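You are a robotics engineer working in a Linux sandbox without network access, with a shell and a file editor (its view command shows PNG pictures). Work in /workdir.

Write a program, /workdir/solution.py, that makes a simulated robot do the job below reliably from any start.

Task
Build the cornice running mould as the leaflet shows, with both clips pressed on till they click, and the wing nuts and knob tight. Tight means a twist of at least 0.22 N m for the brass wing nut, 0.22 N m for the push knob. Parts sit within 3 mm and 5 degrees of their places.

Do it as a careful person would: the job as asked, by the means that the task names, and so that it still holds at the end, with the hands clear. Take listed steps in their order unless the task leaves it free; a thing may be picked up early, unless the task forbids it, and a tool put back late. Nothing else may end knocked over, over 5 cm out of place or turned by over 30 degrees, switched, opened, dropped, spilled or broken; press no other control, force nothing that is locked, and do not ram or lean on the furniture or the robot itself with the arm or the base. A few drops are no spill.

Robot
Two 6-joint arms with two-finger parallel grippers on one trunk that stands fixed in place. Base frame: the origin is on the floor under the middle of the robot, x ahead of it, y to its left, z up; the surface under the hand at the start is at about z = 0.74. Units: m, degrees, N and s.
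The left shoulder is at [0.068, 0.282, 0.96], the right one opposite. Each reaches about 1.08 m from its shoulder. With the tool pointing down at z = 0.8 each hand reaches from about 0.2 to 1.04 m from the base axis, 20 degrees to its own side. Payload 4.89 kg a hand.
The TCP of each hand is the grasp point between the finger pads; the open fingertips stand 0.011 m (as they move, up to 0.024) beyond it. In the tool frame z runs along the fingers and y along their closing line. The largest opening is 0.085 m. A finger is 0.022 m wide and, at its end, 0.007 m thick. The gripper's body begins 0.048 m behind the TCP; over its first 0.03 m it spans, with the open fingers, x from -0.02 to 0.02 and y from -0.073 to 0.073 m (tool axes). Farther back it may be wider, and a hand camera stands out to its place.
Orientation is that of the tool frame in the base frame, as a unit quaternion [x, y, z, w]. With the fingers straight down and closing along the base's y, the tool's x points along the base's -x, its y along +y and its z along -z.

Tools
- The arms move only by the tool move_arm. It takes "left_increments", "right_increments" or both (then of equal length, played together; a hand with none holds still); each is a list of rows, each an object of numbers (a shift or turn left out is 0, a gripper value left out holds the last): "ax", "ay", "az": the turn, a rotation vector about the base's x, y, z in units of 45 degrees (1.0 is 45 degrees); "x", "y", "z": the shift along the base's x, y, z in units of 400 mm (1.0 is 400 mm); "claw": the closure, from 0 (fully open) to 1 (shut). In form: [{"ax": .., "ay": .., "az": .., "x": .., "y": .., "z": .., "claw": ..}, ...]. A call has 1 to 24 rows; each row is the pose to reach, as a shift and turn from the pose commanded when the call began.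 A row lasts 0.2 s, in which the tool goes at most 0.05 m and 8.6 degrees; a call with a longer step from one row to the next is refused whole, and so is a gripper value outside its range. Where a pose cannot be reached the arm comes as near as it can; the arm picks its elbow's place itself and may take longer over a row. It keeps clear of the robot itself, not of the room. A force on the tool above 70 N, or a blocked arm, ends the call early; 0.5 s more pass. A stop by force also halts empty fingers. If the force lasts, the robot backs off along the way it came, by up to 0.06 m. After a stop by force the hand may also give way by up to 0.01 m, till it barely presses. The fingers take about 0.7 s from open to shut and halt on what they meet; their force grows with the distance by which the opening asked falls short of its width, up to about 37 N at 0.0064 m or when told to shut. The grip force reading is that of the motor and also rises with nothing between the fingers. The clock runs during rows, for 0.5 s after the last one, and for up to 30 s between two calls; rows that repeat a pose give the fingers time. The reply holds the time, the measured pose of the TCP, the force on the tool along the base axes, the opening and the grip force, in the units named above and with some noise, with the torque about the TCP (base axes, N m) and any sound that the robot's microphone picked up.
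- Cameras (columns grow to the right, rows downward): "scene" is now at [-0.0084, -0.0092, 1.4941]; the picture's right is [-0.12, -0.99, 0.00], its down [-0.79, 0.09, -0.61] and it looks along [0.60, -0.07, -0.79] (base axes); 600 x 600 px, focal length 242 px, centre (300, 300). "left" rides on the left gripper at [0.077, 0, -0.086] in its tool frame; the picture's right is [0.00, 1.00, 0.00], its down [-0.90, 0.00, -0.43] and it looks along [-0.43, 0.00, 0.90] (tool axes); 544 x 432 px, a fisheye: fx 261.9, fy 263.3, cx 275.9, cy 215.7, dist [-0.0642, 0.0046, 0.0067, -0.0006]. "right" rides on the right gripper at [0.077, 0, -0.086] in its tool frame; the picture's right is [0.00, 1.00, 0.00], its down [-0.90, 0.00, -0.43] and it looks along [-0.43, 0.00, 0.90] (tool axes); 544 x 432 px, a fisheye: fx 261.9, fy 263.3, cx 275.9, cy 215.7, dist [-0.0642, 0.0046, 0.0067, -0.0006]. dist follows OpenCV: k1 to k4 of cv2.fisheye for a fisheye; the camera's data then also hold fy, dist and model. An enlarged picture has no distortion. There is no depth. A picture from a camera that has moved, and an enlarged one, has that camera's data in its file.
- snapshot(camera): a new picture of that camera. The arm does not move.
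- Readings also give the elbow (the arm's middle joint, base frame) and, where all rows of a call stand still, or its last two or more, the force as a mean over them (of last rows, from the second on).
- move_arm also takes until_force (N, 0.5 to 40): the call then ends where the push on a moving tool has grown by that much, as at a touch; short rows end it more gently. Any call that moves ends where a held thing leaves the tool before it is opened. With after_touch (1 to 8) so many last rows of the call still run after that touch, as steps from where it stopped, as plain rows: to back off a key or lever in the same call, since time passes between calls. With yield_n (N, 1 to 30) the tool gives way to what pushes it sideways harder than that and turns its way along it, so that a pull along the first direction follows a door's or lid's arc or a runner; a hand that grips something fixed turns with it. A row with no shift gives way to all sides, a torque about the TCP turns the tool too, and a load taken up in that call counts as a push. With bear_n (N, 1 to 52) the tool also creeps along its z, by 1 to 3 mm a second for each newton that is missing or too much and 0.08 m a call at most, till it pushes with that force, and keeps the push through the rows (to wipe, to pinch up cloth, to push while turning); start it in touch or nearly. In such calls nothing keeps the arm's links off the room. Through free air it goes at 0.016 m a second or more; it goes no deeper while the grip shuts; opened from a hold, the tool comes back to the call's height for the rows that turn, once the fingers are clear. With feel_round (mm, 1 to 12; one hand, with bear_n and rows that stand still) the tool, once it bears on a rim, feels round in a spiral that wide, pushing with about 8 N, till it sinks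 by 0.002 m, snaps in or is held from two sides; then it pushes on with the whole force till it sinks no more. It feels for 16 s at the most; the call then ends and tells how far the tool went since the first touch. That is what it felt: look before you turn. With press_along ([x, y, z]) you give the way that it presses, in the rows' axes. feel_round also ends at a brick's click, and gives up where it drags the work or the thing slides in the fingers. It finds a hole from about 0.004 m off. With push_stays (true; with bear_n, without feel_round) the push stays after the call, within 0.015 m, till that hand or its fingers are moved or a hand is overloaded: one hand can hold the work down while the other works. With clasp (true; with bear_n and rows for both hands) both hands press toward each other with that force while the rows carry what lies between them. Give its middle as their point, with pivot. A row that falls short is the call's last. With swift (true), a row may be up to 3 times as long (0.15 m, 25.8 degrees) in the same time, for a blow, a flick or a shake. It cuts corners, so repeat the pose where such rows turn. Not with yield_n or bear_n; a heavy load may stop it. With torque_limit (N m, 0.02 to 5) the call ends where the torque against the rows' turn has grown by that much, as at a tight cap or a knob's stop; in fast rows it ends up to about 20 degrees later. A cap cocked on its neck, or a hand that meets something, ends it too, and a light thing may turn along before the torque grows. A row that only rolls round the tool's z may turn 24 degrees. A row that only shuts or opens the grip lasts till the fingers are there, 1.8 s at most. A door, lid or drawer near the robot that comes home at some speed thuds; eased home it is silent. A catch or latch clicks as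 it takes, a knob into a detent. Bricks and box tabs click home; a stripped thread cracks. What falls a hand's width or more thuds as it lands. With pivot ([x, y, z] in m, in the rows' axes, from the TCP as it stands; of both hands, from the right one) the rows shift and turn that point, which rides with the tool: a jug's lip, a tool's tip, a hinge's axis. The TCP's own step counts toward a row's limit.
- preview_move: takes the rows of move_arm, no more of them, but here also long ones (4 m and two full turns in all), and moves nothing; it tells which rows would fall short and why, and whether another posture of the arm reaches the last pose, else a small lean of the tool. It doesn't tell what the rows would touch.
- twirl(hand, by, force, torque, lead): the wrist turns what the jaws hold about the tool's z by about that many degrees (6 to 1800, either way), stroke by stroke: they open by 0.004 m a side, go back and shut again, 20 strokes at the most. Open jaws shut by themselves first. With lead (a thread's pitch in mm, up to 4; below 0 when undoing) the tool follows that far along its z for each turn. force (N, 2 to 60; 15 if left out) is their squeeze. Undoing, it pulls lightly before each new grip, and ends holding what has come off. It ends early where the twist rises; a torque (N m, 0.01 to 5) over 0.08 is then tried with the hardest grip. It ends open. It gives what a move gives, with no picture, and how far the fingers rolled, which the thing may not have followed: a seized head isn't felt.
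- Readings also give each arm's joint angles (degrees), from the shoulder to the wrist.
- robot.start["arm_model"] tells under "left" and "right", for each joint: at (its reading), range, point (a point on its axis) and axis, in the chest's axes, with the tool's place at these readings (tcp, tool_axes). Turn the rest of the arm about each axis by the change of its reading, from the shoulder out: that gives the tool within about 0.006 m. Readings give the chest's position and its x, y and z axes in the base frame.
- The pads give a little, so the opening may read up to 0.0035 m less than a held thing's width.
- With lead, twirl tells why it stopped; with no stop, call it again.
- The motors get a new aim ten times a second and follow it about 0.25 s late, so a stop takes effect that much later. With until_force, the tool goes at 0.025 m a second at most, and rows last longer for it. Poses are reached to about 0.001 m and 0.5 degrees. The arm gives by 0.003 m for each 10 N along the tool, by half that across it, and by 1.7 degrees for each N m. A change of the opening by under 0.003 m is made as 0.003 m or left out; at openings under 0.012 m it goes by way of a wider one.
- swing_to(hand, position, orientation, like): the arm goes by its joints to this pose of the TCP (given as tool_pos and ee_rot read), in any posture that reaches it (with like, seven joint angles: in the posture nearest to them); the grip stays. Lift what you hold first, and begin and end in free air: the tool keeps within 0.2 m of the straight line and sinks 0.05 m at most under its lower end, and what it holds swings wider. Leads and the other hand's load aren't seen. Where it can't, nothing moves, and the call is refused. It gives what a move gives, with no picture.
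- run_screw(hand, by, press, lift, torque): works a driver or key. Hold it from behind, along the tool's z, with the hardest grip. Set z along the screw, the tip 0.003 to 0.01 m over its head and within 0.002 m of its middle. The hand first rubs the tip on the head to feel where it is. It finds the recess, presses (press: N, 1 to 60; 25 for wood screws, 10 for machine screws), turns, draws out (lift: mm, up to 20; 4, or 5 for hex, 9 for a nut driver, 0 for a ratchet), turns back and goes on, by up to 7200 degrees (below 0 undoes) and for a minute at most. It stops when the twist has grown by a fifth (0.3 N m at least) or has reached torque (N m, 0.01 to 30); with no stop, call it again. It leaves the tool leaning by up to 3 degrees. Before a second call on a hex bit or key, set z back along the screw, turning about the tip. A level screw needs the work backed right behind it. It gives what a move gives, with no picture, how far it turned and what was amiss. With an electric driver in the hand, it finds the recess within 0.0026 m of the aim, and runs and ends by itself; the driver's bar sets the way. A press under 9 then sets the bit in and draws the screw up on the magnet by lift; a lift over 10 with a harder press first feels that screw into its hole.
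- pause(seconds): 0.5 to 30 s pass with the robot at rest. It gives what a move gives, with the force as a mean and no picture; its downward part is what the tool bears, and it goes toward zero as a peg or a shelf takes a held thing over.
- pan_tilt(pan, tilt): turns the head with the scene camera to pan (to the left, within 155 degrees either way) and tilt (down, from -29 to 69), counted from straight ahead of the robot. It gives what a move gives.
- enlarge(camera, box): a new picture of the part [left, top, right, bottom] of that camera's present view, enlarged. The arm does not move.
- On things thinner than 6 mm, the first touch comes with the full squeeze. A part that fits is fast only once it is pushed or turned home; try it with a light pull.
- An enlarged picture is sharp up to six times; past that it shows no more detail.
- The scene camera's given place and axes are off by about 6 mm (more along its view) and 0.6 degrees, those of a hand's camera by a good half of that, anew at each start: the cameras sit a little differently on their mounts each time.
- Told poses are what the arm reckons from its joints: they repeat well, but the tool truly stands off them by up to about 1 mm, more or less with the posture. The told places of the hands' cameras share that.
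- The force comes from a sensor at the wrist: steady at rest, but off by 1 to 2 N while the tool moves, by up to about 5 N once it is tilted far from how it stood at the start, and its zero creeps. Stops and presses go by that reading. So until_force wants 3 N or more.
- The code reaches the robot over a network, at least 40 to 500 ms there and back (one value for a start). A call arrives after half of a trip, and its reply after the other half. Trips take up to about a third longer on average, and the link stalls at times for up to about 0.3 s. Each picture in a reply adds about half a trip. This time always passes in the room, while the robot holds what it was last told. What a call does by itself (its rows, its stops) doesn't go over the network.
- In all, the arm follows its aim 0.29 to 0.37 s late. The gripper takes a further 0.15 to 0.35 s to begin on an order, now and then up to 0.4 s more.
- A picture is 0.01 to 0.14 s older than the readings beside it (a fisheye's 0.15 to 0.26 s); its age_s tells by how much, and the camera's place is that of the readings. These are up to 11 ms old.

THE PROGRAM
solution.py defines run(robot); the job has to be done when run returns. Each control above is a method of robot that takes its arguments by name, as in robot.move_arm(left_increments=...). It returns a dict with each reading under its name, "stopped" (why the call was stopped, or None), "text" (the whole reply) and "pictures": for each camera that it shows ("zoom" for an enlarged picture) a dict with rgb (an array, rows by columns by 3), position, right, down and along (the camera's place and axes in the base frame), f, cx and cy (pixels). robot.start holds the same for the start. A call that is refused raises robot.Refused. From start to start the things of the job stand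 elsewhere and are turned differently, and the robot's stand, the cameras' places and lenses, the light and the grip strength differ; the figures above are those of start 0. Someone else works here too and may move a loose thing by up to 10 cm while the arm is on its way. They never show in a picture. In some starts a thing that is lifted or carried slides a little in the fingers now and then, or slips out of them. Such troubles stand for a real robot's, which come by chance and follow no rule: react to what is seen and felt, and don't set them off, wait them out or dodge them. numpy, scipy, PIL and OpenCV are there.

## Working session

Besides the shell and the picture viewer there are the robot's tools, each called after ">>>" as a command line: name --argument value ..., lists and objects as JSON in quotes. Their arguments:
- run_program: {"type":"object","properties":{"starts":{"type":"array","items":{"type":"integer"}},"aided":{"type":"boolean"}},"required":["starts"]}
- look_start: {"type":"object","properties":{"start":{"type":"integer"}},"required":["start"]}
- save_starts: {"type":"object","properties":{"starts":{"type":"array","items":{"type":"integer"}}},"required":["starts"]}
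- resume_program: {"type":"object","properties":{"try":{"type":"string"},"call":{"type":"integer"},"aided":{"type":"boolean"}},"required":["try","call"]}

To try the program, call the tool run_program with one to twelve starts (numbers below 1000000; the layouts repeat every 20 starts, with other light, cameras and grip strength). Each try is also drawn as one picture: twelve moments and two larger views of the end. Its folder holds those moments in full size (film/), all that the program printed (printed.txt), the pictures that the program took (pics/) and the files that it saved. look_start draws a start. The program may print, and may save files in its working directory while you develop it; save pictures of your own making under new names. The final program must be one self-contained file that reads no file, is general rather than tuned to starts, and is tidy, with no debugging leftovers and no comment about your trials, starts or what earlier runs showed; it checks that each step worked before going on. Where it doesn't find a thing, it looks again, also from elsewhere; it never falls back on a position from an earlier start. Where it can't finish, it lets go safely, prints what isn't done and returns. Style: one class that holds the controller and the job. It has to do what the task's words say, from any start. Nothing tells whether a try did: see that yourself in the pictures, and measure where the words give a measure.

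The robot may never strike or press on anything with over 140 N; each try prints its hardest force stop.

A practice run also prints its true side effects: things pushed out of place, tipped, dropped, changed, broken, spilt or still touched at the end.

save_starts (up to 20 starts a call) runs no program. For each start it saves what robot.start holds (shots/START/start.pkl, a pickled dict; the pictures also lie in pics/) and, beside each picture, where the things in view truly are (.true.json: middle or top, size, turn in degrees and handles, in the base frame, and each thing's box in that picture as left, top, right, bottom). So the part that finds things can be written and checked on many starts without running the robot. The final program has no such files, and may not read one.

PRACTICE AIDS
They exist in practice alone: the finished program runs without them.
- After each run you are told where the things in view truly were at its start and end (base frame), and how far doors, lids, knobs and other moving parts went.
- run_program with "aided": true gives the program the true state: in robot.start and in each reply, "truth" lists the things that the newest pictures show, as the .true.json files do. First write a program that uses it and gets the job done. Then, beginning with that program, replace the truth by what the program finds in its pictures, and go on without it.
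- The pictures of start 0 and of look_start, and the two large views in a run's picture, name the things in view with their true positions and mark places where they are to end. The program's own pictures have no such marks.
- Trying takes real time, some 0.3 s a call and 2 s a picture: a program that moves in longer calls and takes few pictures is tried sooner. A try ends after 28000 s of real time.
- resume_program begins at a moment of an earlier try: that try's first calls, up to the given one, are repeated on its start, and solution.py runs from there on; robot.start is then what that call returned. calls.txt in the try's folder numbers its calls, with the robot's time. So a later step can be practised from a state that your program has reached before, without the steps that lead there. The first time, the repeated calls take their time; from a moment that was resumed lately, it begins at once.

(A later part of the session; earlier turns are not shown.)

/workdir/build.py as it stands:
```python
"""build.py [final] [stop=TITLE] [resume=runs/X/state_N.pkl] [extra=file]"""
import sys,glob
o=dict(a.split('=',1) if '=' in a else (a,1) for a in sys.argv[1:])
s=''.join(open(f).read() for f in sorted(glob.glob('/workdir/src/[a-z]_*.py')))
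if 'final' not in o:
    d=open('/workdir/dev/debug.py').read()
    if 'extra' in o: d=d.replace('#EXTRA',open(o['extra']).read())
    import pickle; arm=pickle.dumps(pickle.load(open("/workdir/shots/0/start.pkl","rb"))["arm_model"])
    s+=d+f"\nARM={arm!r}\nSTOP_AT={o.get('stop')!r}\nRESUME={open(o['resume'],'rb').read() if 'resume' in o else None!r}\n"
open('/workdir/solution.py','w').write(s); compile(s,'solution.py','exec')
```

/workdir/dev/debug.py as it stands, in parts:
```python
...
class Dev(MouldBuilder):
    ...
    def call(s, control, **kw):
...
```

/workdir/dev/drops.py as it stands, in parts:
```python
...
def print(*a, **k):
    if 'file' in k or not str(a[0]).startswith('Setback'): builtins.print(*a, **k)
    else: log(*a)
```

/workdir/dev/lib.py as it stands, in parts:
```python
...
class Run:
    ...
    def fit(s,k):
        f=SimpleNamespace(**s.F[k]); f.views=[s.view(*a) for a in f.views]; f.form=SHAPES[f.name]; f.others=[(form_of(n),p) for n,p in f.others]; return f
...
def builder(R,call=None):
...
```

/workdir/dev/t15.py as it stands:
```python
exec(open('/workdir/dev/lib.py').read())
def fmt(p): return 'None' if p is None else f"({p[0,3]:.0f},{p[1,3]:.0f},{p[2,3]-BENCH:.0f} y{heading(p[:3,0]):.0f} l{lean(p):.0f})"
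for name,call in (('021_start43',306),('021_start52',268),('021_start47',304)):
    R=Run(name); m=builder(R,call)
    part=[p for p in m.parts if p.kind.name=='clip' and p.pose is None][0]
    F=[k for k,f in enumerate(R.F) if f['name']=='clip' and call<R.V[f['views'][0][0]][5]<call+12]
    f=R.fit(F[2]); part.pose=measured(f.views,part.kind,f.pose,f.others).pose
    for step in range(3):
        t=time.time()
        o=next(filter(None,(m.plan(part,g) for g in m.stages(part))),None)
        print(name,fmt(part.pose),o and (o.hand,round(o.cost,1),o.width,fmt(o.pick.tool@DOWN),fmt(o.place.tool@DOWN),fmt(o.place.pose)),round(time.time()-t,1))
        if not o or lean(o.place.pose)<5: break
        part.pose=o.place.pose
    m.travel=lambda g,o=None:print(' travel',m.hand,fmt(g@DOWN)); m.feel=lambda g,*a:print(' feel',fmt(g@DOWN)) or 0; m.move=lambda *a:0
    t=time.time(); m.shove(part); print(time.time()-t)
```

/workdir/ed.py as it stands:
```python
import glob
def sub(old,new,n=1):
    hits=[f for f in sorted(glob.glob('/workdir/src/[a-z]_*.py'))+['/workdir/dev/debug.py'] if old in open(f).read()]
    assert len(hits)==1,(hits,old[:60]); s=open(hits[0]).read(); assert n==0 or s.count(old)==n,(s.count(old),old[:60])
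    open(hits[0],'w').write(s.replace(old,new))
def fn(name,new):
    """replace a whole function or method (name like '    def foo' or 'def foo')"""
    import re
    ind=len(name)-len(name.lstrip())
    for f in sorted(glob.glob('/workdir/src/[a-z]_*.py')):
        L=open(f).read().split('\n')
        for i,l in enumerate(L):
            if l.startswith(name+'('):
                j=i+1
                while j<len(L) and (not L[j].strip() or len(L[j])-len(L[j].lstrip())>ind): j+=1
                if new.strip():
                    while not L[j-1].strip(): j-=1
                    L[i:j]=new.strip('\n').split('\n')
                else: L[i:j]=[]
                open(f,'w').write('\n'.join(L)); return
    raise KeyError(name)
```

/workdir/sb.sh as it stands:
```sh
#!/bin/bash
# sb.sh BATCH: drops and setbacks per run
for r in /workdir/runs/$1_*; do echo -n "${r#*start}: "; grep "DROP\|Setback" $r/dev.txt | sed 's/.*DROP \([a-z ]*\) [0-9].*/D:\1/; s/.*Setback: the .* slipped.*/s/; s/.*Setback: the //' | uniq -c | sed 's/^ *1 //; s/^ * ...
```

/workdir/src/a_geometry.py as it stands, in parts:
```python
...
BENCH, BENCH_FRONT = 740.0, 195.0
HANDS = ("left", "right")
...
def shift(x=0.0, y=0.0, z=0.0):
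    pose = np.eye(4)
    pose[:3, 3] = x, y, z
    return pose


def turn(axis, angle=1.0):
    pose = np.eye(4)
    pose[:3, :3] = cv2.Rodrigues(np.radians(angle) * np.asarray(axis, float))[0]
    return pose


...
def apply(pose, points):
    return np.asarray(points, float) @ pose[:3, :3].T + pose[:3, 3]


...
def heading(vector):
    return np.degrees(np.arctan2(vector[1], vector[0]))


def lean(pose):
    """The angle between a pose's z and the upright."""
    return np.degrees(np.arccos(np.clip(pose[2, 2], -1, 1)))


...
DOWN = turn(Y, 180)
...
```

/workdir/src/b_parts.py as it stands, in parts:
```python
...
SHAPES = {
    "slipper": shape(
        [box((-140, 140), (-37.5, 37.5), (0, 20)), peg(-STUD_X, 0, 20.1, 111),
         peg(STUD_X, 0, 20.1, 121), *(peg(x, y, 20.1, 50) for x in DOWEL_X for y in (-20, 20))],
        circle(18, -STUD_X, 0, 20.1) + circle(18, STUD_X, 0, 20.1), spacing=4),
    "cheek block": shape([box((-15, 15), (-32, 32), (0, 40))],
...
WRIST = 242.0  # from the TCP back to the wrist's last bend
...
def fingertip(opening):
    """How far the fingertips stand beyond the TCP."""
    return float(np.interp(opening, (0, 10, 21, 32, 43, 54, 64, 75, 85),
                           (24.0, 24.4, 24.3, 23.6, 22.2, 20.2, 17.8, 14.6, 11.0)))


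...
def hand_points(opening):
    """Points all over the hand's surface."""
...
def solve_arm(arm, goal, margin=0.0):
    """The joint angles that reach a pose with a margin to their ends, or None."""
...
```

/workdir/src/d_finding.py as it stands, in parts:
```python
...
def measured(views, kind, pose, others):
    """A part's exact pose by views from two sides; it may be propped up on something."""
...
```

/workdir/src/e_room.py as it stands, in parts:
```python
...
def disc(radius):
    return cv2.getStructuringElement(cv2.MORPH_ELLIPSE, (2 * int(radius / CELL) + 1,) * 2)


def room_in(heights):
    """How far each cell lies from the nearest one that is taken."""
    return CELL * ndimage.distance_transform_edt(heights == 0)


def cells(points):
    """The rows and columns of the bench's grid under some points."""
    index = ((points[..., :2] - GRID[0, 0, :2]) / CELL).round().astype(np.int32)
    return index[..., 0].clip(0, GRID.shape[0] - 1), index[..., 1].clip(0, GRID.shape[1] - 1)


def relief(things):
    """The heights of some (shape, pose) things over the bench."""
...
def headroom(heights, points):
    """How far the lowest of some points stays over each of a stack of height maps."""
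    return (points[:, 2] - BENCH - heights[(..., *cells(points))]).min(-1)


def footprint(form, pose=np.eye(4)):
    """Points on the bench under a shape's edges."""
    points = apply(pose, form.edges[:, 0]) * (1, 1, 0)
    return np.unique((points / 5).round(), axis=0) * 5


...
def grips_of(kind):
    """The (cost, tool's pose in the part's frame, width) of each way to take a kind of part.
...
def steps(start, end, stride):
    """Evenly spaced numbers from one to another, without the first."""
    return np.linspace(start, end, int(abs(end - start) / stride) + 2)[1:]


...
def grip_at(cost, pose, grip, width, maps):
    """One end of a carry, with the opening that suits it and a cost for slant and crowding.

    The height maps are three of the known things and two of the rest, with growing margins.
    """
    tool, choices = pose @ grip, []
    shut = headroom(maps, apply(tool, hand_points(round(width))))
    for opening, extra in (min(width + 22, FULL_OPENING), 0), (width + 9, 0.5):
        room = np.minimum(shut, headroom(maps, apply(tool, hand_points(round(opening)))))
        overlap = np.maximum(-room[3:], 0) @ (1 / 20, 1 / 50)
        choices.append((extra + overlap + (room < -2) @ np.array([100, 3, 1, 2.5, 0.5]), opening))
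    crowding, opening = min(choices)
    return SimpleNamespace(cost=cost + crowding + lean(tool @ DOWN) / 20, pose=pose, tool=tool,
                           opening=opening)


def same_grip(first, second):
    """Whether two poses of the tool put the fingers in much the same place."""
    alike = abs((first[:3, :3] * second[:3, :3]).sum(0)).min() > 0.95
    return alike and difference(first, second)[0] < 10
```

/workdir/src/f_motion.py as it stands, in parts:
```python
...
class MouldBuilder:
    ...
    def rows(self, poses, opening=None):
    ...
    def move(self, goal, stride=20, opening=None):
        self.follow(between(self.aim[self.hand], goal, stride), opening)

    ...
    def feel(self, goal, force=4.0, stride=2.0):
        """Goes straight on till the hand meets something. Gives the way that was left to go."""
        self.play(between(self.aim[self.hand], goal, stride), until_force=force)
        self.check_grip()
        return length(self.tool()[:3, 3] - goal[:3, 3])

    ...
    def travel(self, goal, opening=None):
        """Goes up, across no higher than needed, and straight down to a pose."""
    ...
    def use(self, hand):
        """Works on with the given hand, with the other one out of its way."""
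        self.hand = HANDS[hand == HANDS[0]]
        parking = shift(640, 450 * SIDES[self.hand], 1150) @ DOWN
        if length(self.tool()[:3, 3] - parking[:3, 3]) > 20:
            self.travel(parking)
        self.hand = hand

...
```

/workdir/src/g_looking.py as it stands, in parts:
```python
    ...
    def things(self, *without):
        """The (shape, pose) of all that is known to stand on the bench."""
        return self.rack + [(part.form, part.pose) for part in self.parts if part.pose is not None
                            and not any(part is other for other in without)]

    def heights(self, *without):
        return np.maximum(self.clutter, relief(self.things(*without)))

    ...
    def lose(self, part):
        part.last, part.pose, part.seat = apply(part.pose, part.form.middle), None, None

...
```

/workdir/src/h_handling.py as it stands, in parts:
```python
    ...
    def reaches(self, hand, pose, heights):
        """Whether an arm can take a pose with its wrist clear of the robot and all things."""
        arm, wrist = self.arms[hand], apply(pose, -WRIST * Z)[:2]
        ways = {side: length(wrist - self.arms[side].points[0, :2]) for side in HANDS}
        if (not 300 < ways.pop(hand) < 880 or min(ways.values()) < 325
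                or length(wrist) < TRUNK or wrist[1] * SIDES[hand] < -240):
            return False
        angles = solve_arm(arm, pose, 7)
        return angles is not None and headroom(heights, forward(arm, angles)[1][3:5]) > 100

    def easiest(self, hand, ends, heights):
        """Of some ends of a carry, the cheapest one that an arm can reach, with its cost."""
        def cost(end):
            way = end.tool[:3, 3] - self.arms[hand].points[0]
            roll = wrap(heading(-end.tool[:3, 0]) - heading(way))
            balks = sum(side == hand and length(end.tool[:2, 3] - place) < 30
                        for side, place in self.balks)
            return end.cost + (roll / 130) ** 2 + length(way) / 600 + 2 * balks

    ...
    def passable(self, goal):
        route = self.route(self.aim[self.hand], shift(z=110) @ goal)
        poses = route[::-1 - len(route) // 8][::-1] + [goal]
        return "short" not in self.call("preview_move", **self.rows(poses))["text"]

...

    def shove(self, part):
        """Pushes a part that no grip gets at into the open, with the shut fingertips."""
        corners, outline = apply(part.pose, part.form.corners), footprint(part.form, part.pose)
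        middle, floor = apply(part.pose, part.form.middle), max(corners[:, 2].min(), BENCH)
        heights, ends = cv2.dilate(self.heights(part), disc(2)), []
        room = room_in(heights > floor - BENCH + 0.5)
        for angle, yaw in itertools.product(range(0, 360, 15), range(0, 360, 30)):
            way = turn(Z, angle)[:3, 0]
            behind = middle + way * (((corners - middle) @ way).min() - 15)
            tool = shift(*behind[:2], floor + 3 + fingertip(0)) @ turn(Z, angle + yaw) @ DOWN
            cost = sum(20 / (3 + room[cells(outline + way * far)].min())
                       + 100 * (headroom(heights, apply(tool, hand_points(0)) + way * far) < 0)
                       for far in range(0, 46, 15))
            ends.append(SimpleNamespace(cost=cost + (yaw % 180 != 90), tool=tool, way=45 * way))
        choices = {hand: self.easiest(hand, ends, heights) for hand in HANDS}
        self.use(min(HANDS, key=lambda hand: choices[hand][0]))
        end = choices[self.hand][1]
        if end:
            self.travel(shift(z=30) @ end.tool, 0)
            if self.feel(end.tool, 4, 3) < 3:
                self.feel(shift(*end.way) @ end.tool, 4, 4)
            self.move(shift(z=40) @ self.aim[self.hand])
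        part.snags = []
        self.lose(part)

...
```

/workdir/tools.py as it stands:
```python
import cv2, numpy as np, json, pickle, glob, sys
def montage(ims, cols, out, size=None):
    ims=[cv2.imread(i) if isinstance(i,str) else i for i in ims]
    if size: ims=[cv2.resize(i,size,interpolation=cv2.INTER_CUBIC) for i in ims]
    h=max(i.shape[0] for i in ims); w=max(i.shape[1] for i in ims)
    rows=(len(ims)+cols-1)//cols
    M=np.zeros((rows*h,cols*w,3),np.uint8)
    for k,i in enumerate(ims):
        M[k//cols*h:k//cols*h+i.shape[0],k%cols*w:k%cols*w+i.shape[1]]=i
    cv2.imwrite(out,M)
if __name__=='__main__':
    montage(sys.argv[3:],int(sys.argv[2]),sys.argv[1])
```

View /workdir/tmp/a.png

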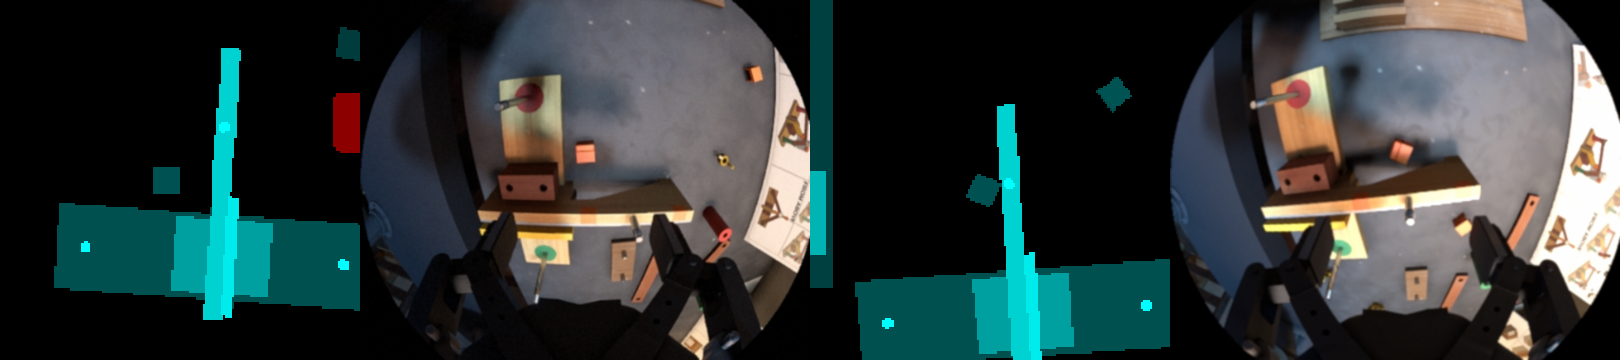

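```bash
cd /workdir; cat > tmp/e.py <<'E'
from ed import *
fn("    def shove",'''
    def shove(self, part):
        """Pushes a part that no grip gets at into the open, with the shut fingertips."""
        ends = list(pushes(part.form, part.pose, self.heights(part)))
        broad = cv2.dilate(self.heights(), disc(60))
        choices = {hand: self.easiest(hand, ends, broad) for hand in HANDS}
        self.use(min(HANDS, key=lambda hand: choices[hand][0]))
        end = choices[self.hand][1]
        if end:
            self.travel(shift(z=30) @ end.tool, 0)
            if self.feel(end.tool, 4, 3) < 3:
                self.feel(shift(*end.way) @ end.tool, 4, 4)
            self.move(shift(z=40) @ self.aim[self.hand])
        part.snags = []
        self.lose(part)
''')
sub('''def same_grip(''','''def pushes(form, pose, heights):
    """The ways to set the shut fingertips behind a thing and push it, each with its cost."""
    corners, middle, outline = apply(pose, form.corners), apply(pose, form.middle), footprint(form, pose)
    floor = max(corners[:, 2].min(), BENCH)
    around = cv2.dilate(heights, disc(2))
    at_first = cv2.dilate(np.maximum(heights, relief([(form, pose)])), disc(2))
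    room = room_in(heights > floor - BENCH + 0.5)
    for angle in range(0, 360, 15):
        way = turn(Z, angle)[:3, 0]
        cramp = sum(20 / (3 + room[cells(outline + way * far)].min()) for far in (10, 20, 30, 40))
        for gap, yaw, tilt in itertools.product((13, 22), range(0, 360, 30), (0, 25, -25)):
            behind = middle + way * (((corners - middle) @ way).min() - gap)
            tool = (shift(*behind[:2], floor + 3 + abs(tilt) / 5) @ turn(Z, angle + yaw) @ DOWN
                    @ turn(Y, tilt) @ shift(z=-fingertip(0)))
            points = apply(tool, hand_points(0))
            if headroom(at_first, points) > 0 and all(headroom(around, points + way * far) > 0
                                                      for far in steps(0, gap + 35, 15)):
                yield SimpleNamespace(cost=cramp + (yaw % 90 > 0) + abs(tilt) / 20, tool=tool,
                                      way=way * (gap + 35))


def same_grip(''')
E
PYTHONPATH=. python3 tmp/e.py; python3 dev/t15.py | head -10; cat > dev/x_reach.py <<'E'
def _survey(s):
    s.use('left'); base = s.arms['left'].points[0]
    for direction in -50, 0:
      for tilt in 0, 30, 45:
        row = []
        for far in 300, 280, 260, 240, 220, 200:
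          t = ''
          for roll in 0, 90, -90:
            wrist = base[:2] + far * turn(Z, direction)[:2, 0]
            R = turn(Z, direction) @ turn(Y, -tilt) @ turn(Z, roll) @ DOWN
            tcp = wrist + WRIST * R[:2, 2]
            pose = shift(*tcp, BENCH + 26) @ R
            t += 'Y' if s.passable(pose) else 'n'
            t += '' if solve_arm(s.arms['left'], pose, 7) is not None else '!'
          row.append(t)
        print(direction, tilt, row)
    print(s.call('preview_move', **s.rows([shift(223, 21.3, BENCH + 50) @ turn(Z, -30) @ DOWN]))['text'][:300])
    raise KeyboardInterrupt
Dev.survey = _survey
E
python3 build.py extra=dev/x_reach.py
```

```text
021_start43 (355,68,10 y71 l90) None 2.7
 travel right (374,111,60 y60 l25)
 feel (374,111,30 y60 l25)
 feel (350,70,30 y60 l25)
0.2541794776916504
021_start52 (400,39,10 y19 l90) None 2.7
 travel left (426,53,60 y-90 l25)
 feel (426,53,30 y-90 l25)
 feel (369,53,30 y-90 l25)
0.24016928672790527
```

>>> run_program --starts '[23]' --aided true

```text
start 23: the program ran to its end; ended at 59 s after 111 calls; force stops 0; side effects: none; picture: runs/024_start23/film.png
truly, at the start (base frame, m): mould slipper middle [0.287, 0.119, 0.8], turned -104.0 degrees; cheek block middle [0.457, 0.197, 0.76], turned -121.0 degrees; cheek block middle [0.474, -0.331, 0.76], turned 71.0 degrees; mould stock middle [0.435, 0.31, 0.811], turned -90.0 degrees; zinc cornice profile middle [0.435, 0.37, 0.794], turned -90.0 degrees; packing piece middle [0.37, 0.43, 0.805], turned -90.0 degrees; red pillar middle [0.553, -0.037, 0.772], turned 168.0 degrees; brace middle [0.46, -0.167, 0.745], turned 79.0 degrees; green pillar middle [0.581, -0.235, 0.777], turned 167.0 degrees; brace middle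 [0.571, -0.189, 0.745], turned -121.0 degrees; saddle clip middle [0.609, 0.194, 0.751], turned -68.0 degrees; saddle clip middle [0.524, 0.124, 0.751], turned -152.0 degrees; brass wing nut middle [0.314, -0.137, 0.75], turned 91.0 degrees; brass wing nut middle [0.456, 0.093, 0.75], turned 143.0 degrees; push knob middle [0.295, -0.272, 0.763], turned -159.0 degrees; cornice middle [0.47, -0.41, 0.757], turned -6.0 degrees
truly, at the end (base frame, m): mould slipper middle [0.287, 0.119, 0.8], turned -104.0 degrees; cheek block middle [0.457, 0.197, 0.76], turned -121.0 degrees; cheek block middle [0.474, -0.331, 0.76], turned 71.0 degrees; mould stock middle [0.435, 0.31, 0.811], turned -90.0 degrees; zinc cornice profile middle [0.435, 0.37, 0.794], turned -90.0 degrees; packing piece middle [0.37, 0.43, 0.805], turned -90.0 degrees; red pillar middle [0.553, -0.037, 0.772], turned 168.0 degrees; brace middle [0.46, -0.167, 0.745], turned 79.0 degrees; green pillar middle [0.581, -0.235, 0.777], turned 167.0 degrees; brace middle [0.571, -0.189, 0.745], turned -121.0 degrees; saddle clip middle [0.609, 0.194, 0.751], turned -68.0 degrees; saddle clip middle [0.524, 0.124, 0.751], turned -152.0 degrees; brass wing nut middle [0.314, -0.137, 0.75], turned 91.0 degrees; brass wing nut middle [0.456, 0.093, 0.75], turned 143.0 degrees; push knob middle [0.295, -0.272, 0.763], turned -159.0 degrees; carton leaflet middle [0.769, -0.525, 0.873], turned -90.0 degrees
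-50 0 ['YYY', 'Y!Y!Y!', 'n!n!n!', 'n!n!n!', 'n!n!n!', 'n!n!n!']
-50 30 ['YYY', 'Y!Y!Y!', 'n!n!n!', 'n!n!n!', 'n!n!n!', 'n!n!n!']
-50 45 ['YYY', 'YYY', 'nnn', 'n!n!n!', 'n!n!n!', 'n!n!n!']
0 0 ['YYY', 'Y!Y!Y!', 'n!n!n!', 'n!n!n!', 'n!n!n!', 'n!n!n!']
0 30 ['YYY', 'Y!Y!Y!', 'n!n!n!', 'n!n!n!', 'n!n!n!', 'n!n!n!']
0 45 ['YYY', 'YYY', 'nnn', 'n!n!n!', 'n!n!n!', 'n!n!n!']
every row is in reach
JUDGE red side's cheek block [-95.4 146.1 -20. ] y-17 t0; green side's cheek block [-149.6  146.1  -20. ] y-17 t0
```

```bash
cd /workdir; cat > tmp/e.py <<'E'
from ed import *
sub('''        if (not 300 < ways.pop(hand) < 880 or min(ways.values()) < 325
''','''        if (ways.pop(hand) > 880 or min(ways.values()) < 325
''')
E
PYTHONPATH=. python3 tmp/e.py; cat >> dev/t15.py <<'E'
    seen=set()
    for e in sorted(pushes(part.form,part.pose,m.heights(part)),key=lambda e:e.cost):
        a=round(heading(e.way))
        if a not in seen and len(seen)<5 and '47' not in name: seen.add(a); print('  ',a,round(e.cost,1),fmt(e.tool@DOWN),[m.reaches(h,e.tool,m.heights()) for h in HANDS])
E
python3 dev/t15.py | head -20
```

```text
021_start43 (355,68,10 y71 l90) None 2.9
 travel right (374,111,60 y60 l25)
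 feel (374,111,30 y60 l25)
 feel (350,70,30 y60 l25)
0.29053807258605957Traceback (most recent call last):
  File "/workdir/dev/t15.py", line 17, in <module>
    for e in sorted(pushes(part.form,part.pose,m.heights(part)),key=lambda e:e.cost):
             ~~~~~~^^^^^^^^^^^^^^^^^^^^^^^^^^^^^^^^^^^^^^^^^^^^^^^^^^^^^^^^^^^^^^^^^
  File "/workdir/solution.py", line 911, in pushes
    corners, middle, outline = apply(pose, form.corners), apply(pose, form.middle), footprint(form, pose)
                               ~~~~~^^^^^^^^^^^^^^^^^^^^
  File "/workdir/solution.py", line 44, in apply
    return np.asarray(points, float) @ pose[:3, :3].T + pose[:3, 3]
                                       ~~~~^^^^^^^^
TypeError: 'NoneType' object is not subscriptable
```

```bash
cd /workdir; sed -i 's/t=time.time(); m.shove(part); print(time.time()-t)/P=part.pose; m.shove(part); part.pose=P/' dev/t15.py; python3 dev/t15.py | head -18
```

```text
021_start43 (355,68,10 y71 l90) None 3.1
 travel right (374,111,60 y60 l25)
 feel (374,111,30 y60 l25)
 feel (350,70,30 y60 l25)
   -120 17.7 (374,111,30 y-120 l25) [np.True_, False]
   -90 18.5 (360,120,30 y60 l25) [np.True_, np.True_]
021_start52 (400,39,10 y19 l90) None 3.2
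 travel left (426,53,60 y-90 l25)
 feel (426,53,30 y-90 l25)
 feel (369,53,30 y-90 l25)
   180 11.5 (426,53,30 y-90 l25) [np.True_, np.True_]
   0 19.9 (354,53,30 y90 l25) [np.True_, np.True_]
021_start47 (493,201,11 y-78 l90) ('left', np.float64(4.0), 22, '(482,199,26 y-78 l0)', '(390,140,26 y-0 l0)', '(390,151,11 y180 l90)') 3.0
021_start47 (390,151,11 y180 l90) ('left', np.float64(9.2), 20.8, '(390,124,26 y-90 l45)', '(375,154,26 y-0 l45)', '(390,154,0 y-90 l0)') 0.3
 travel left (414,126,57 y-30 l0)
 feel (414,126,27 y-30 l0)
 feel (372,150,27 y-30 l0)
```

```bash
cd /workdir; cat > dev/t17.py <<'E'
exec(open('/workdir/dev/lib.py').read())
def fmt(p): return 'None' if p is None else f"({p[0,3]:.0f},{p[1,3]:.0f},{p[2,3]-BENCH:.0f} y{heading(p[:3,0]):.0f} l{lean(p):.0f})"
for name,call in (('021_start43',306),('021_start52',268)):
    R=Run(name); m=builder(R,call)
    part=[p for p in m.parts if p.kind.name=='clip' and p.pose is None][0]
    F=[k for k,f in enumerate(R.F) if f['name']=='clip' and call<R.V[f['views'][0][0]][5]<call+12]
    f=R.fit(F[2]); part.pose=measured(f.views,part.kind,f.pose,f.others).pose
    H=cv2.erode(relief(m.things(part)),disc(2)); out=[]
    for c,g,w in grips_of(part.kind):
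        t=part.pose@g
        if lean(t@DOWN)<50:
            P=hand_points(round(w+9)); Q=apply(t,P); h=Q[:,2]-BENCH-H[cells(Q)]
            out.append(((h<-2).sum(),fmt(t@DOWN),w,P[h.argmin()],Q[h.argmin()]))
    for o in sorted(out,key=lambda o:o[0])[:4]: print(o)
E
python3 dev/t17.py
```

```text
(np.int64(7), '(355,83,28 y91 l15)', 22, array([-8.  , 29.  , 17.16]), array([326.21,  86.28, 749.61]))
(np.int64(7), '(355,83,28 y-89 l15)', 22, array([  8.  , -29.  ,  17.16]), array([326.21,  86.28, 749.61]))
(np.int64(8), '(355,89,28 y91 l30)', 22, array([-8.  , 29.  , 17.16]), array([326.21,  86.99, 749.61]))
(np.int64(8), '(355,89,28 y-89 l30)', 22, array([  8.  , -29.  ,  17.16]), array([326.21,  86.99, 749.61]))
(np.int64(2), '(396,57,26 y66 l45)', 22, array([ 11.  , -22.5 ,  23.66]), array([406.6 ,  25.69, 756.82]))
(np.int64(2), '(396,57,26 y-114 l45)', 22, array([-11.  ,  22.5 ,  23.66]), array([406.6 ,  25.69, 756.82]))
(np.int64(11), '(394,53,28 y66 l30)', 22, array([ 11.  , -22.5 ,  23.66]), array([405.87,  24.06, 753.48]))
(np.int64(11), '(394,53,28 y-114 l30)', 22, array([-11.  ,  22.5 ,  23.66]), array([405.87,  24.06, 753.48]))
```

```bash
cd /workdir; cat > tmp/e.py <<'E'
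from ed import *
sub("(width + 9, 0.5):","(width + 9, 0.5), (width + 4, 5):")
sub('''        cramp = sum(20 / (3 + room[cells(outline + way * far)].min()) for far in (10, 20, 30, 40))
''','''        rooms = np.array([room[cells(outline + way * far)].min() for far in range(0, 41, 10)])
        if rooms[-1] <= rooms[0]:
            continue
''')
sub('''                yield SimpleNamespace(cost=cramp + (yaw % 90 > 0) + abs(tilt) / 20, tool=tool,
                                      way=way * (gap + 35))''','''                cost = sum(20 / (3 + rooms)) + (yaw % 90 > 0) + abs(tilt) / 20
                yield SimpleNamespace(cost=cost, tool=tool, way=way * (gap + 35))''')
E
PYTHONPATH=. python3 tmp/e.py; python3 dev/t15.py | grep ^021; python3 build.py extra=dev/drops.py
```

```text
021_start43 (355,68,10 y71 l90) ('left', np.float64(13.7), 22, '(355,83,28 y91 l15)', '(436,194,28 y-30 l15)', '(423,201,10 y-30 l90)') 2.1
021_start43 (423,201,10 y-30 l90) ('left', np.float64(9.1), 22, '(445,188,26 y-30 l45)', '(446,197,26 y-90 l45)', '(446,182,0 y-90 l0)') 0.4
021_start52 (400,39,10 y19 l90) None 3.2
021_start47 (493,201,11 y-78 l90) ('left', np.float64(4.0), 22, '(482,199,26 y-78 l0)', '(390,140,26 y-0 l0)', '(390,151,11 y180 l90)') 3.4
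021_start47 (390,151,11 y180 l90) ('left', np.float64(9.2), 20.8, '(390,124,26 y-90 l45)', '(375,154,26 y-0 l45)', '(390,154,0 y-90 l0)') 0.4
```

>>> run_program --starts '[43,45,47,49,52,54]' --aided true

```text
start 43: the program ran to its end; ended at 1516 s after 833 calls; force stops 0; side effects: none; picture: runs/025_start43/film.png
truly, at the start (base frame, m): mould slipper middle [0.287, 0.119, 0.8], turned -104.0 degrees; cheek block middle [0.457, 0.197, 0.76], turned -121.0 degrees; cheek block middle [0.474, -0.33, 0.76], turned 71.0 degrees; mould stock middle [0.435, 0.31, 0.811], turned -90.0 degrees; zinc cornice profile middle [0.435, 0.37, 0.794], turned -90.0 degrees; packing piece middle [0.37, 0.43, 0.805], turned -90.0 degrees; red pillar middle [0.553, -0.037, 0.772], turned 169.0 degrees; brace middle [0.46, -0.167, 0.745], turned 79.0 degrees; green pillar middle [0.581, -0.235, 0.777], turned 167.0 degrees; brace middle [0.571, -0.189, 0.745], turned -121.0 degrees; saddle clip middle [0.609, 0.194, 0.751], turned -68.0 degrees; saddle clip middle [0.524, 0.124, 0.751], turned -152.0 degrees; brass wing nut middle [0.314, -0.137, 0.75], turned 91.0 degrees; brass wing nut middle [0.456, 0.093, 0.75], turned 143.0 degrees; push knob middle [0.295, -0.272, 0.763], turned -159.0 degrees; running mould leaflet middle [0.773, 0.087, 0.873], turned -91.0 degrees
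truly, at the end (base frame, m): mould slipper middle [0.284, 0.017, 0.8], turned -92.0 degrees; cheek block middle [0.284, 0.039, 0.78], turned -92.0 degrees; cheek block middle [0.283, -0.016, 0.78], turned 88.0 degrees; mould stock middle [0.348, 0.015, 0.799], turned -92.0 degrees; zinc cornice profile middle [0.348, 0.007, 0.782], turned -92.0 degrees; packing piece middle [0.284, 0.003, 0.793], turned -92.0 degrees; red pillar middle [0.287, 0.132, 0.792], turned 140.0 degrees; brace middle [0.343, 0.072, 0.83], turned -47.0 degrees; green pillar middle [0.28, -0.098, 0.797], turned -161.0 degrees; brace middle [0.338, -0.042, 0.84], turned -136.0 degrees; saddle clip middle [0.451, 0.011, 0.822], turned -93.0 degrees; saddle clip middle [0.352, 0.014, 0.822], turned -92.0 degrees; brass wing nut middle [0.288, 0.132, 0.845], turned 3.0 degrees; brass wing nut middle [0.28, -0.098, 0.855], turned 121.0 degrees; push knob middle [0.398, 0.014, 0.868], turned -169.0 degrees; running mould leaflet middle [0.773, 0.087, 0.873], turned -91.0 degrees
The mould is built.
JUDGE ok

start 45: the program ran to its end; ended at 3058 s after 1358 calls; force stops 0; side effects: none; picture: runs/025_start45/film.png
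truly, at the start (base frame, m): mould slipper middle [0.363, 0.078, 0.8], turned -84.0 degrees; cheek block middle [0.363, -0.289, 0.76], turned -110.0 degrees; cheek block middle [0.496, -0.024, 0.76], turned -90.0 degrees; mould stock middle [0.435, 0.26, 0.811], turned -90.0 degrees; zinc cornice profile middle [0.435, 0.32, 0.794], turned -90.0 degrees; packing piece middle [0.37, 0.38, 0.805], turned -90.0 degrees; red pillar middle [0.286, -0.104, 0.772], turned 172.0 degrees; brace middle [0.556, 0.15, 0.745], turned -141.0 degrees; green pillar middle [0.621, 0.112, 0.777], turned 176.0 degrees; brace middle [0.577, -0.263, 0.745], turned -89.0 degrees; saddle clip middle [0.455, 0.025, 0.751], turned -131.0 degrees; saddle clip middle [0.234, 0.12, 0.751], turned 38.0 degrees; brass wing nut middle [0.27, -0.341, 0.75], turned 143.0 degrees; brass wing nut middle [0.483, -0.255, 0.75], turned -26.0 degrees; push knob middle [0.256, -0.009, 0.763], turned -87.0 degrees; running mould leaflet middle [0.764, 0.024, 0.873], turned -93.0 degrees
truly, at the end (base frame, m): mould slipper middle [0.339, -0.045, 0.8], turned -105.0 degrees; cheek block middle [0.331, -0.077, 0.78], turned -105.0 degrees; cheek block middle [0.345, -0.024, 0.78], turned -105.0 degrees; mould stock middle [0.402, -0.062, 0.799], turned -105.0 degrees; zinc cornice profile middle [0.4, -0.069, 0.782], turned -105.0 degrees; packing piece middle [0.336, -0.058, 0.793], turned -105.0 degrees; red pillar middle [0.369, 0.066, 0.792], turned -133.0 degrees; brace middle [0.41, -0.004, 0.83], turned 120.0 degrees; green pillar middle [0.309, -0.156, 0.797], turned 129.0 degrees; brace middle [0.38, -0.115, 0.84], turned -150.0 degrees; saddle clip middle [0.501, -0.09, 0.822], turned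 -105.0 degrees; saddle clip middle [0.405, -0.064, 0.822], turned 75.0 degrees; brass wing nut middle [0.293, -0.39, 0.747], turned 70.0 degrees; brass wing nut middle [0.37, 0.066, 0.845], turned 23.0 degrees; push knob middle [0.256, -0.009, 0.763], turned -87.0 degrees; running mould leaflet middle [0.764, 0.024, 0.873], turned -93.0 degrees
Not done: green side's wing nut, knob
JUDGE green side's wing nut [-230.2    1.2  -10. ] y0 t0; knob [ -13.7 -204.5 -105.5] y0 t0

start 47: the program ran to its end; ended at 1875 s after 960 calls; force stops 0; side effects: none; picture: runs/025_start47/film.png
truly, at the start (base frame, m): mould slipper middle [0.355, 0.06, 0.8], turned -90.0 degrees; cheek block middle [0.261, -0.071, 0.76], turned 115.0 degrees; cheek block middle [0.265, 0.123, 0.76], turned 23.0 degrees; mould stock middle [0.435, 0.26, 0.811], turned -90.0 degrees; zinc cornice profile middle [0.435, 0.32, 0.794], turned -90.0 degrees; packing piece middle [0.37, 0.38, 0.805], turned -90.0 degrees; red pillar middle [0.534, 0.166, 0.751], turned -4.0 degrees; brace middle [0.532, 0.111, 0.745], turned -2.0 degrees; green pillar middle [0.503, -0.211, 0.777], turned -156.0 degrees; brace middle [0.647, -0.221, 0.745], turned 9.0 degrees; saddle clip middle [0.605, 0.156, 0.751], turned -38.0 degrees; saddle clip middle [0.485, 0.203, 0.751], turned 125.0 degrees; brass wing nut middle [0.575, -0.119, 0.75], turned -76.0 degrees; brass wing nut middle [0.236, -0.304, 0.75], turned -176.0 degrees; push knob middle [0.448, -0.072, 0.763], turned -107.0 degrees; running mould leaflet middle [0.753, 0.102, 0.873], turned -93.0 degrees
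truly, at the end (base frame, m): mould slipper middle [0.31, -0.075, 0.8], turned -90.0 degrees; cheek block middle [0.309, -0.108, 0.78], turned 90.0 degrees; cheek block middle [0.309, -0.053, 0.78], turned -90.0 degrees; mould stock middle [0.374, -0.074, 0.799], turned -90.0 degrees; zinc cornice profile middle [0.374, -0.082, 0.782], turned -90.0 degrees; packing piece middle [0.31, -0.088, 0.793], turned -90.0 degrees; red pillar middle [0.309, 0.04, 0.792], turned 7.0 degrees; brace middle [0.367, -0.018, 0.83], turned -45.0 degrees; green pillar middle [0.309, -0.19, 0.797], turned -150.0 degrees; brace middle [0.367, -0.131, 0.84], turned 45.0 degrees; saddle clip middle [0.477, -0.076, 0.822], turned 89.0 degrees; saddle clip middle [0.378, -0.075, 0.822], turned 90.0 degrees; brass wing nut middle [0.31, -0.19, 0.855], turned -94.0 degrees; brass wing nut middle [0.31, 0.04, 0.845], turned -56.0 degrees; push knob middle [0.424, -0.074, 0.868], turned -77.0 degrees; running mould leaflet middle [0.753, 0.102, 0.873], turned -93.0 degrees
The mould is built.
JUDGE ok

start 49: the program ran to its end; ended at 2361 s after 1108 calls; force stops 0; side effects: none; picture: runs/025_start49/film.png
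truly, at the start (base frame, m): mould slipper middle [0.44, 0.224, 0.8], turned -14.0 degrees; cheek block middle [0.238, 0.148, 0.76], turned 151.0 degrees; cheek block middle [0.355, 0.076, 0.76], turned 49.0 degrees; mould stock middle [0.435, 0.36, 0.811], turned -90.0 degrees; zinc cornice profile middle [0.435, 0.42, 0.794], turned -90.0 degrees; packing piece middle [0.37, 0.48, 0.805], turned -90.0 degrees; red pillar middle [0.557, -0.097, 0.782], turned -78.0 degrees; brace middle [0.491, 0.001, 0.745], turned -87.0 degrees; green pillar middle [0.236, -0.075, 0.777], turned -179.0 degrees; brace middle [0.556, -0.054, 0.745], turned -85.0 degrees; saddle clip middle [0.285, 0.062, 0.751], turned 130.0 degrees; saddle clip middle [0.284, 0.328, 0.751], turned -102.0 degrees; brass wing nut middle [0.458, -0.289, 0.75], turned 162.0 degrees; brass wing nut middle [0.524, -0.249, 0.75], turned -87.0 degrees; push knob middle [0.487, -0.169, 0.763], turned -10.0 degrees; running mould leaflet middle [0.734, 0.187, 0.873], turned -99.0 degrees
truly, at the end (base frame, m): mould slipper middle [0.446, 0.21, 0.8], turned 180.0 degrees; cheek block middle [0.413, 0.211, 0.78], turned 180.0 degrees; cheek block middle [0.468, 0.21, 0.78], turned 0.0 degrees; mould stock middle [0.445, 0.146, 0.799], turned 180.0 degrees; zinc cornice profile middle [0.438, 0.146, 0.782], turned 180.0 degrees; packing piece middle [0.432, 0.21, 0.793], turned 180.0 degrees; red pillar middle [0.561, 0.209, 0.792], turned -76.0 degrees; brace middle [0.389, 0.154, 0.84], turned -45.0 degrees; green pillar middle [0.33, 0.211, 0.797], turned -142.0 degrees; brace middle [0.503, 0.152, 0.83], turned 45.0 degrees; saddle clip middle [0.444, 0.043, 0.822], turned -1.0 degrees; saddle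 clip middle [0.444, 0.142, 0.822], turned -180.0 degrees; brass wing nut middle [0.458, -0.289, 0.75], turned 162.0 degrees; brass wing nut middle [0.617, 0.108, 0.749], turned 100.0 degrees; push knob middle [0.487, -0.169, 0.763], turned -10.0 degrees; running mould leaflet middle [0.734, 0.187, 0.873], turned -99.0 degrees
Not done: red side's wing nut, green side's wing nut, knob
JUDGE red side's wing nut [-56. 102. -96.] y0 t144; green side's wing nut [-286.  102. -106.] y0 t144

start 52: the program ran to its end; ended at 2443 s after 1185 calls; force stops 0; side effects: none; picture: runs/025_start52/film.png
truly, at the start (base frame, m): mould slipper middle [0.318, 0.017, 0.8], turned 69.0 degrees; cheek block middle [0.317, -0.194, 0.76], turned -62.0 degrees; cheek block middle [0.547, 0.025, 0.76], turned -34.0 degrees; mould stock middle [0.435, 0.21, 0.811], turned -90.0 degrees; zinc cornice profile middle [0.435, 0.27, 0.794], turned -90.0 degrees; packing piece middle [0.37, 0.33, 0.805], turned -90.0 degrees; red pillar middle [0.606, -0.268, 0.772], turned 125.0 degrees; brace middle [0.478, -0.296, 0.745], turned 80.0 degrees; green pillar middle [0.514, -0.151, 0.777], turned -139.0 degrees; brace middle [0.58, -0.131, 0.745], turned -104.0 degrees; saddle clip middle [0.476, 0.087, 0.751], turned 50.0 degrees; saddle clip middle [0.476, -0.074, 0.751], turned 127.0 degrees; brass wing nut middle [0.236, -0.185, 0.75], turned -134.0 degrees; brass wing nut middle [0.315, -0.299, 0.75], turned -160.0 degrees; push knob middle [0.619, -0.337, 0.763], turned 78.0 degrees; carton leaflet middle [0.769, -0.625, 0.873], turned -90.0 degrees
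truly, at the end (base frame, m): mould slipper middle [0.28, 0.013, 0.8], turned -86.0 degrees; cheek block middle [0.279, 0.034, 0.78], turned -86.0 degrees; cheek block middle [0.282, -0.02, 0.78], turned -86.0 degrees; mould stock middle [0.344, 0.016, 0.799], turned -86.0 degrees; zinc cornice profile middle [0.345, 0.009, 0.782], turned -86.0 degrees; packing piece middle [0.281, -0.001, 0.793], turned -86.0 degrees; red pillar middle [0.272, 0.127, 0.792], turned 162.0 degrees; brace middle [0.34, -0.041, 0.84], turned 49.0 degrees; green pillar middle [0.287, -0.102, 0.797], turned -5.0 degrees; brace middle [0.334, 0.073, 0.83], turned -41.0 degrees; saddle clip middle [0.447, 0.022, 0.822], turned -86.0 degrees; saddle clip middle [0.348, 0.015, 0.822], turned 94.0 degrees; brass wing nut middle [0.284, 0.026, 0.81], turned -161.0 degrees; brass wing nut middle [0.315, -0.299, 0.75], turned -160.0 degrees; push knob middle [0.619, -0.337, 0.763], turned 78.0 degrees; running mould leaflet middle [0.756, -0.001, 0.873], turned -92.0 degrees
Not done: red side's wing nut, green side's wing nut, knob
JUDGE red side's wing nut [102.3   4.9 -35. ] y0 t0; green side's wing nut [-127.7    4.9  -45. ] y0 t0

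start 54: the program ran to its end; ended at 2625 s after 1218 calls; force stops 0; side effects: none; picture: runs/025_start54/film.png
truly, at the start (base frame, m): mould slipper middle [0.355, 0.06, 0.8], turned -90.0 degrees; cheek block middle [0.25, 0.071, 0.76], turned 48.0 degrees; cheek block middle [0.334, -0.267, 0.76], turned 133.0 degrees; mould stock middle [0.435, 0.26, 0.811], turned -90.0 degrees; zinc cornice profile middle [0.435, 0.32, 0.794], turned -90.0 degrees; packing piece middle [0.37, 0.38, 0.805], turned -90.0 degrees; red pillar middle [0.448, -0.016, 0.772], turned 1.0 degrees; brace middle [0.474, -0.151, 0.745], turned -94.0 degrees; green pillar middle [0.431, -0.069, 0.761], turned 122.0 degrees; brace middle [0.552, -0.258, 0.745], turned 77.0 degrees; saddle clip middle [0.439, 0.066, 0.751], turned -128.0 degrees; saddle clip middle [0.606, 0.124, 0.751], turned 90.0 degrees; brass wing nut middle [0.278, -0.153, 0.75], turned 23.0 degrees; brass wing nut middle [0.6, -0.11, 0.75], turned -128.0 degrees; push knob middle [0.589, -0.014, 0.763], turned 159.0 degrees; cornice middle [0.47, -0.46, 0.757], turned -6.0 degrees
truly, at the end (base frame, m): mould slipper middle [0.355, 0.06, 0.8], turned -90.0 degrees; cheek block middle [0.354, 0.082, 0.78], turned 90.0 degrees; cheek block middle [0.354, 0.027, 0.78], turned 90.0 degrees; mould stock middle [0.419, 0.061, 0.799], turned -90.0 degrees; zinc cornice profile middle [0.419, 0.053, 0.782], turned -90.0 degrees; packing piece middle [0.355, 0.047, 0.793], turned -90.0 degrees; red pillar middle [0.355, 0.175, 0.792], turned 38.0 degrees; brace middle [0.411, 0.003, 0.84], turned -134.0 degrees; green pillar middle [0.354, -0.055, 0.797], turned -81.0 degrees;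 brace middle [0.412, 0.118, 0.83], turned 136.0 degrees; saddle clip middle [0.423, 0.059, 0.822], turned -89.0 degrees; saddle clip middle [0.522, 0.06, 0.822], turned 90.0 degrees; brass wing nut middle [0.359, 0.033, 0.81], turned -6.0 degrees; brass wing nut middle [0.6, -0.11, 0.75], turned -128.0 degrees; push knob middle [0.589, -0.014, 0.763], turned 159.0 degrees; running mould leaflet middle [0.75, 0.046, 0.873], turned -90.0 degrees
Not done: red side's wing nut, green side's wing nut, knob
JUDGE red side's wing nut [142.   4. -35.] y0 t0; green side's wing nut [-88.   4. -45.] y0 t0
```

```bash
cd /workdir; ./sb.sh 025; for s in 45 49; do d=runs/025_start$s; n=$(grep -c "DROP wing" $d/dev.txt); grep -v "fit#\|line_up\|found\|mount\|move_arm\|confirm" $d/dev.txt | awk "/DROP wing/{n++} n>=$n" | head -20 | sed 's/  */ /g; s/wing nut//' | cut -c1-125; done
```

```text
43: D:wing nut|2 s|D:wing nut|s|D:clip|s|D:brace|s|D:brace|s|D:knob|s
45: D:red pillar|s|D:clip|s|D:cheek block|s|D:brace|s|D:brace|s|2 brace is nowhere to be seen.|s|D:wing nut|s|D:wing nut|s|fingers met something on the way to the wing nut.|2 wing nut could not be moved.|2 fingers did not close on the wing nut.|2 wing nut is nowhere to be seen.
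47: D:knob|s|D:clip|s|D:brace|s|D:brace|s|D:wing nut|s|D:wing nut|s
49: D:clip|s|D:brace|s|D:wing nut|s|7 wing nut is nowhere to be seen.
52: mould is not where it was.|D:clip|s|D:green pillar|s|D:brace|s|D:brace|2 s|D:wing nut|s|7 wing nut is nowhere to be seen.
54: D:red pillar|s|fingers did not close on the clip.|D:brace|s|D:wing nut|s|7 wing nut is nowhere to be seen.
[922 2136s] DROP  9 14 (374.6,-344.2,90.2 y0.6 l0.9)
[925 2141s] TRUTH [0.308, -0.393, 0.748] 51.0 90
[925 2141s] TRUTH [0.37, 0.066, 0.845] 23.0 0
[925 2141s] TRUTH [0.308, -0.393, 0.748] 51.0 90
[925 2141s] TRUTH [0.37, 0.066, 0.845] 23.0 0
[925 2141s] !! put_down the  slipped out of the fingers o0.0
[925 2141s] Setback: the  slipped out of the fingers.
[927 2145s] STEP green side's 
[935 2159s] examine  (314.6,-401.8,7.8 y-133.5 l89.0) -> (315.9,-399.9,8.0 y-127.0 l90.0)
[935 2159s] search  (315.9,-399.9,8.0 y-127.0 l90.0)
[935 2159s] plan  (315.9,-399.9,8.0 y-127.0 l90.0) -> None
[935 2159s] plan  (315.9,-399.9,8.0 y-127.0 l90.0) -> None
[937 2159s] plan  (315.9,-399.9,8.0 y-127.0 l90.0) -> right c13.3 w42 o64 (473.9,-286.0,22.0 y30.0 l45.0) (502.0,-336.0,26.0 
[939 2159s] plan  (315.9,-399.9,8.0 y-127.0 l90.0) -> right c12.8 w42 o64 (309.8,-395.2,24.0 y-37.0 l15.0) (458.0,-295.1,24.0
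[945 2177s] take  False o64.0
[945 2177s] plan  (316.3,-399.5,7.2 y51.7 l90.1) -> None
[947 2177s] plan  (316.3,-399.5,7.2 y51.7 l90.1) -> right c13.3 w42 o64 (473.9,-286.0,22.0 y30.0 l45.0) (502.0,-336.0,26.0 y-
[947 2177s] plan  (316.3,-399.5,7.2 y51.7 l90.1) -> None
[948 2184s] shove 
[956 2199s] examine  (315.3,-400.7,7.5 y-130.4 l87.2) -> (315.9,-400.1,8.0 y-127.8 l90.0)
[525 906s] DROP  17 21 (592.6,140.3,121.5 y-38.6 l0.2)
[528 910s] TRUTH [0.458, -0.289, 0.75] 162.0 0
[528 910s] TRUTH [0.617, 0.108, 0.749] 100.0 144
[528 910s] TRUTH [0.617, 0.108, 0.749] 100.0 144
[528 910s] !! enter the  slipped out of the fingers o0.0
[528 910s] Setback: the  slipped out of the fingers.
[530 914s] STEP red side's 
[539 934s] examine  (616.5,108.0,19.9 y101.5 l172.4) -> None
[570 1022s] examine  (433.0,-354.2,0.0 y57.6 l0.0) -> None
[577 1039s] examine  (562.1,231.6,40.0 y25.1 l179.0) -> None
[584 1058s] examine  (523.1,-351.3,0.0 y170.9 l0.0) -> None
[591 1074s] examine  (710.1,249.1,20.0 y158.6 l176.5) -> None
[598 1094s] examine  (516.6,-383.2,20.0 y-147.9 l177.2) -> None
[605 1109s] examine  (543.8,338.4,7.5 y-179.6 l87.2) -> None
[611 1127s] examine  (365.8,194.0,40.0 y141.8 l177.9) -> None
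[611 1127s] !! search the  is nowhere to be seen o84.8
[611 1127s] Setback: the  is nowhere to be seen.
[613 1138s] STEP red side's 
[621 1151s] examine  (626.9,110.0,7.7 y-77.7 l88.1) -> None
[652 1238s] examine  (537.1,-350.5,8.2 y-29.0 l90.9) -> None
```

```bash
cd /workdir; cat > dev/t18.py <<'E'
exec(open('/workdir/dev/lib.py').read())
for n in 'wing nut','knob','stock','slipper':
    f=SHAPES[n]; V=[ConvexHull(c).volume for c in f.solids]; com=np.average([c.mean(0) for c in f.solids],0,V)
    H=ConvexHull(f.corners); out={}
    for eq,s in zip(H.equations,H.simplices):
        p=com-(eq[:3]@com+eq[3])*eq[:3]; T=f.corners[s]; w=np.linalg.lstsq(np.vstack([T.T,np.ones(3)]),np.append(p,1),rcond=None)[0]
        if w.min()>-1e-6: out[(round(np.degrees(np.arccos(np.clip(-eq[2],-1,1)))),round(heading(-eq[:3]))%180)]=round(-(eq[:3]@com+eq[3]),1)
    print(n,sorted((k,float(v)) for k,v in out.items())[:14])
E
python3 dev/t18.py; grep -h -A3 "DROP wing" runs/02[015]_*/dev.txt | grep TRUTH | awk '{print $(NF-2), $NF}' | sort | uniq -c | sort -rn | head -14 | paste - - - -; d=runs/025_start45;  grep -v "fit#\|line_up\|found\|mount\|move_arm\|confirm\|plan\|examine" $d/dev.txt | sed -n '/^.956/,$p' | head -24 | sed 's/  */ /g; s/wing nut//' | cut -c1-100 | paste - -
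```

```text
wing nut [((0, 0), 7.8), ((90, 73), 8.0), ((90, 84), 8.0), ((90, 96), 8.0), ((90, 107), 8.0), ((124, 90), 8.4), ((180, 0), 12.2)]
knob [((0, 0), 27.1), ((75, 15), 18.4), ((75, 45), 18.4), ((75, 75), 18.4), ((75, 105), 18.4), ((75, 135), 18.4), ((75, 165), 18.4), ((90, 15), 18.4), ((90, 45), 18.4), ((90, 75), 18.4), ((90, 105), 18.4), ((90, 135), 18.4), ((90, 165), 18.4), ((136, 15), 22.4)]
stock [((2, 90), 50.2), ((90, 0), 6.0), ((90, 90), 122.6), ((169, 90), 53.8)]
slipper [((0, 0), 12.0), ((90, 0), 139.8), ((90, 90), 37.5), ((102, 0), 138.4), ((103, 0), 138.3), ((109, 90), 38.1), ((177, 11), 104.1), ((177, 169), 104.1)]
     24 0.75] 0	      6 0.845] 0	      4 0.81] 0	      4 0.762] 0
      2 0.862] 0	      2 0.852] 0	      2 0.748] 90	      1 0.75] 180
      1 0.749] 144			
[956 2199s] search  (315.9,-400.1,8.0 y-127.8 l90.0)	[968 2224s] !! take the fingers met something on the way to the  o64.0
[968 2224s] Setback: the fingers met something on the way to the .	[970 2227s] STEP green side's 
[973 2233s] shove 	[981 2248s] search  (316.2,-400.0,8.0 y-127.2 l90.0)
[991 2267s] take  False o64.0	[994 2274s] shove 
[1002 2289s] search  (316.0,-399.9,8.0 y-127.4 l90.0)	[1012 2307s] take  False o64.0
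[1015 2314s] shove 	[1023 2329s] search  (316.1,-399.6,8.0 y-127.3 l90.0)
[1033 2347s] take  False o64.0	[1033 2347s] !! set_aside the  could not be moved (321.5,-403.5,98.2 y-37.1 l15.0) 
[1033 2347s] Setback: the  could not be moved.	[1035 2352s] STEP green side's 
[1043 2366s] search  (316.1,-399.8,8.0 y-127.2 l90.0)	[1053 2385s] take  False o64.3
[1056 2392s] shove 	[1064 2407s] search  (316.0,-399.9,8.0 y-127.3 l90.0)
[1074 2425s] take  False o64.3	[1077 2432s] shove 
[1085 2448s] search  (315.8,-399.9,8.0 y-127.6 l90.0)	[1095 2466s] take  False o64.3
```

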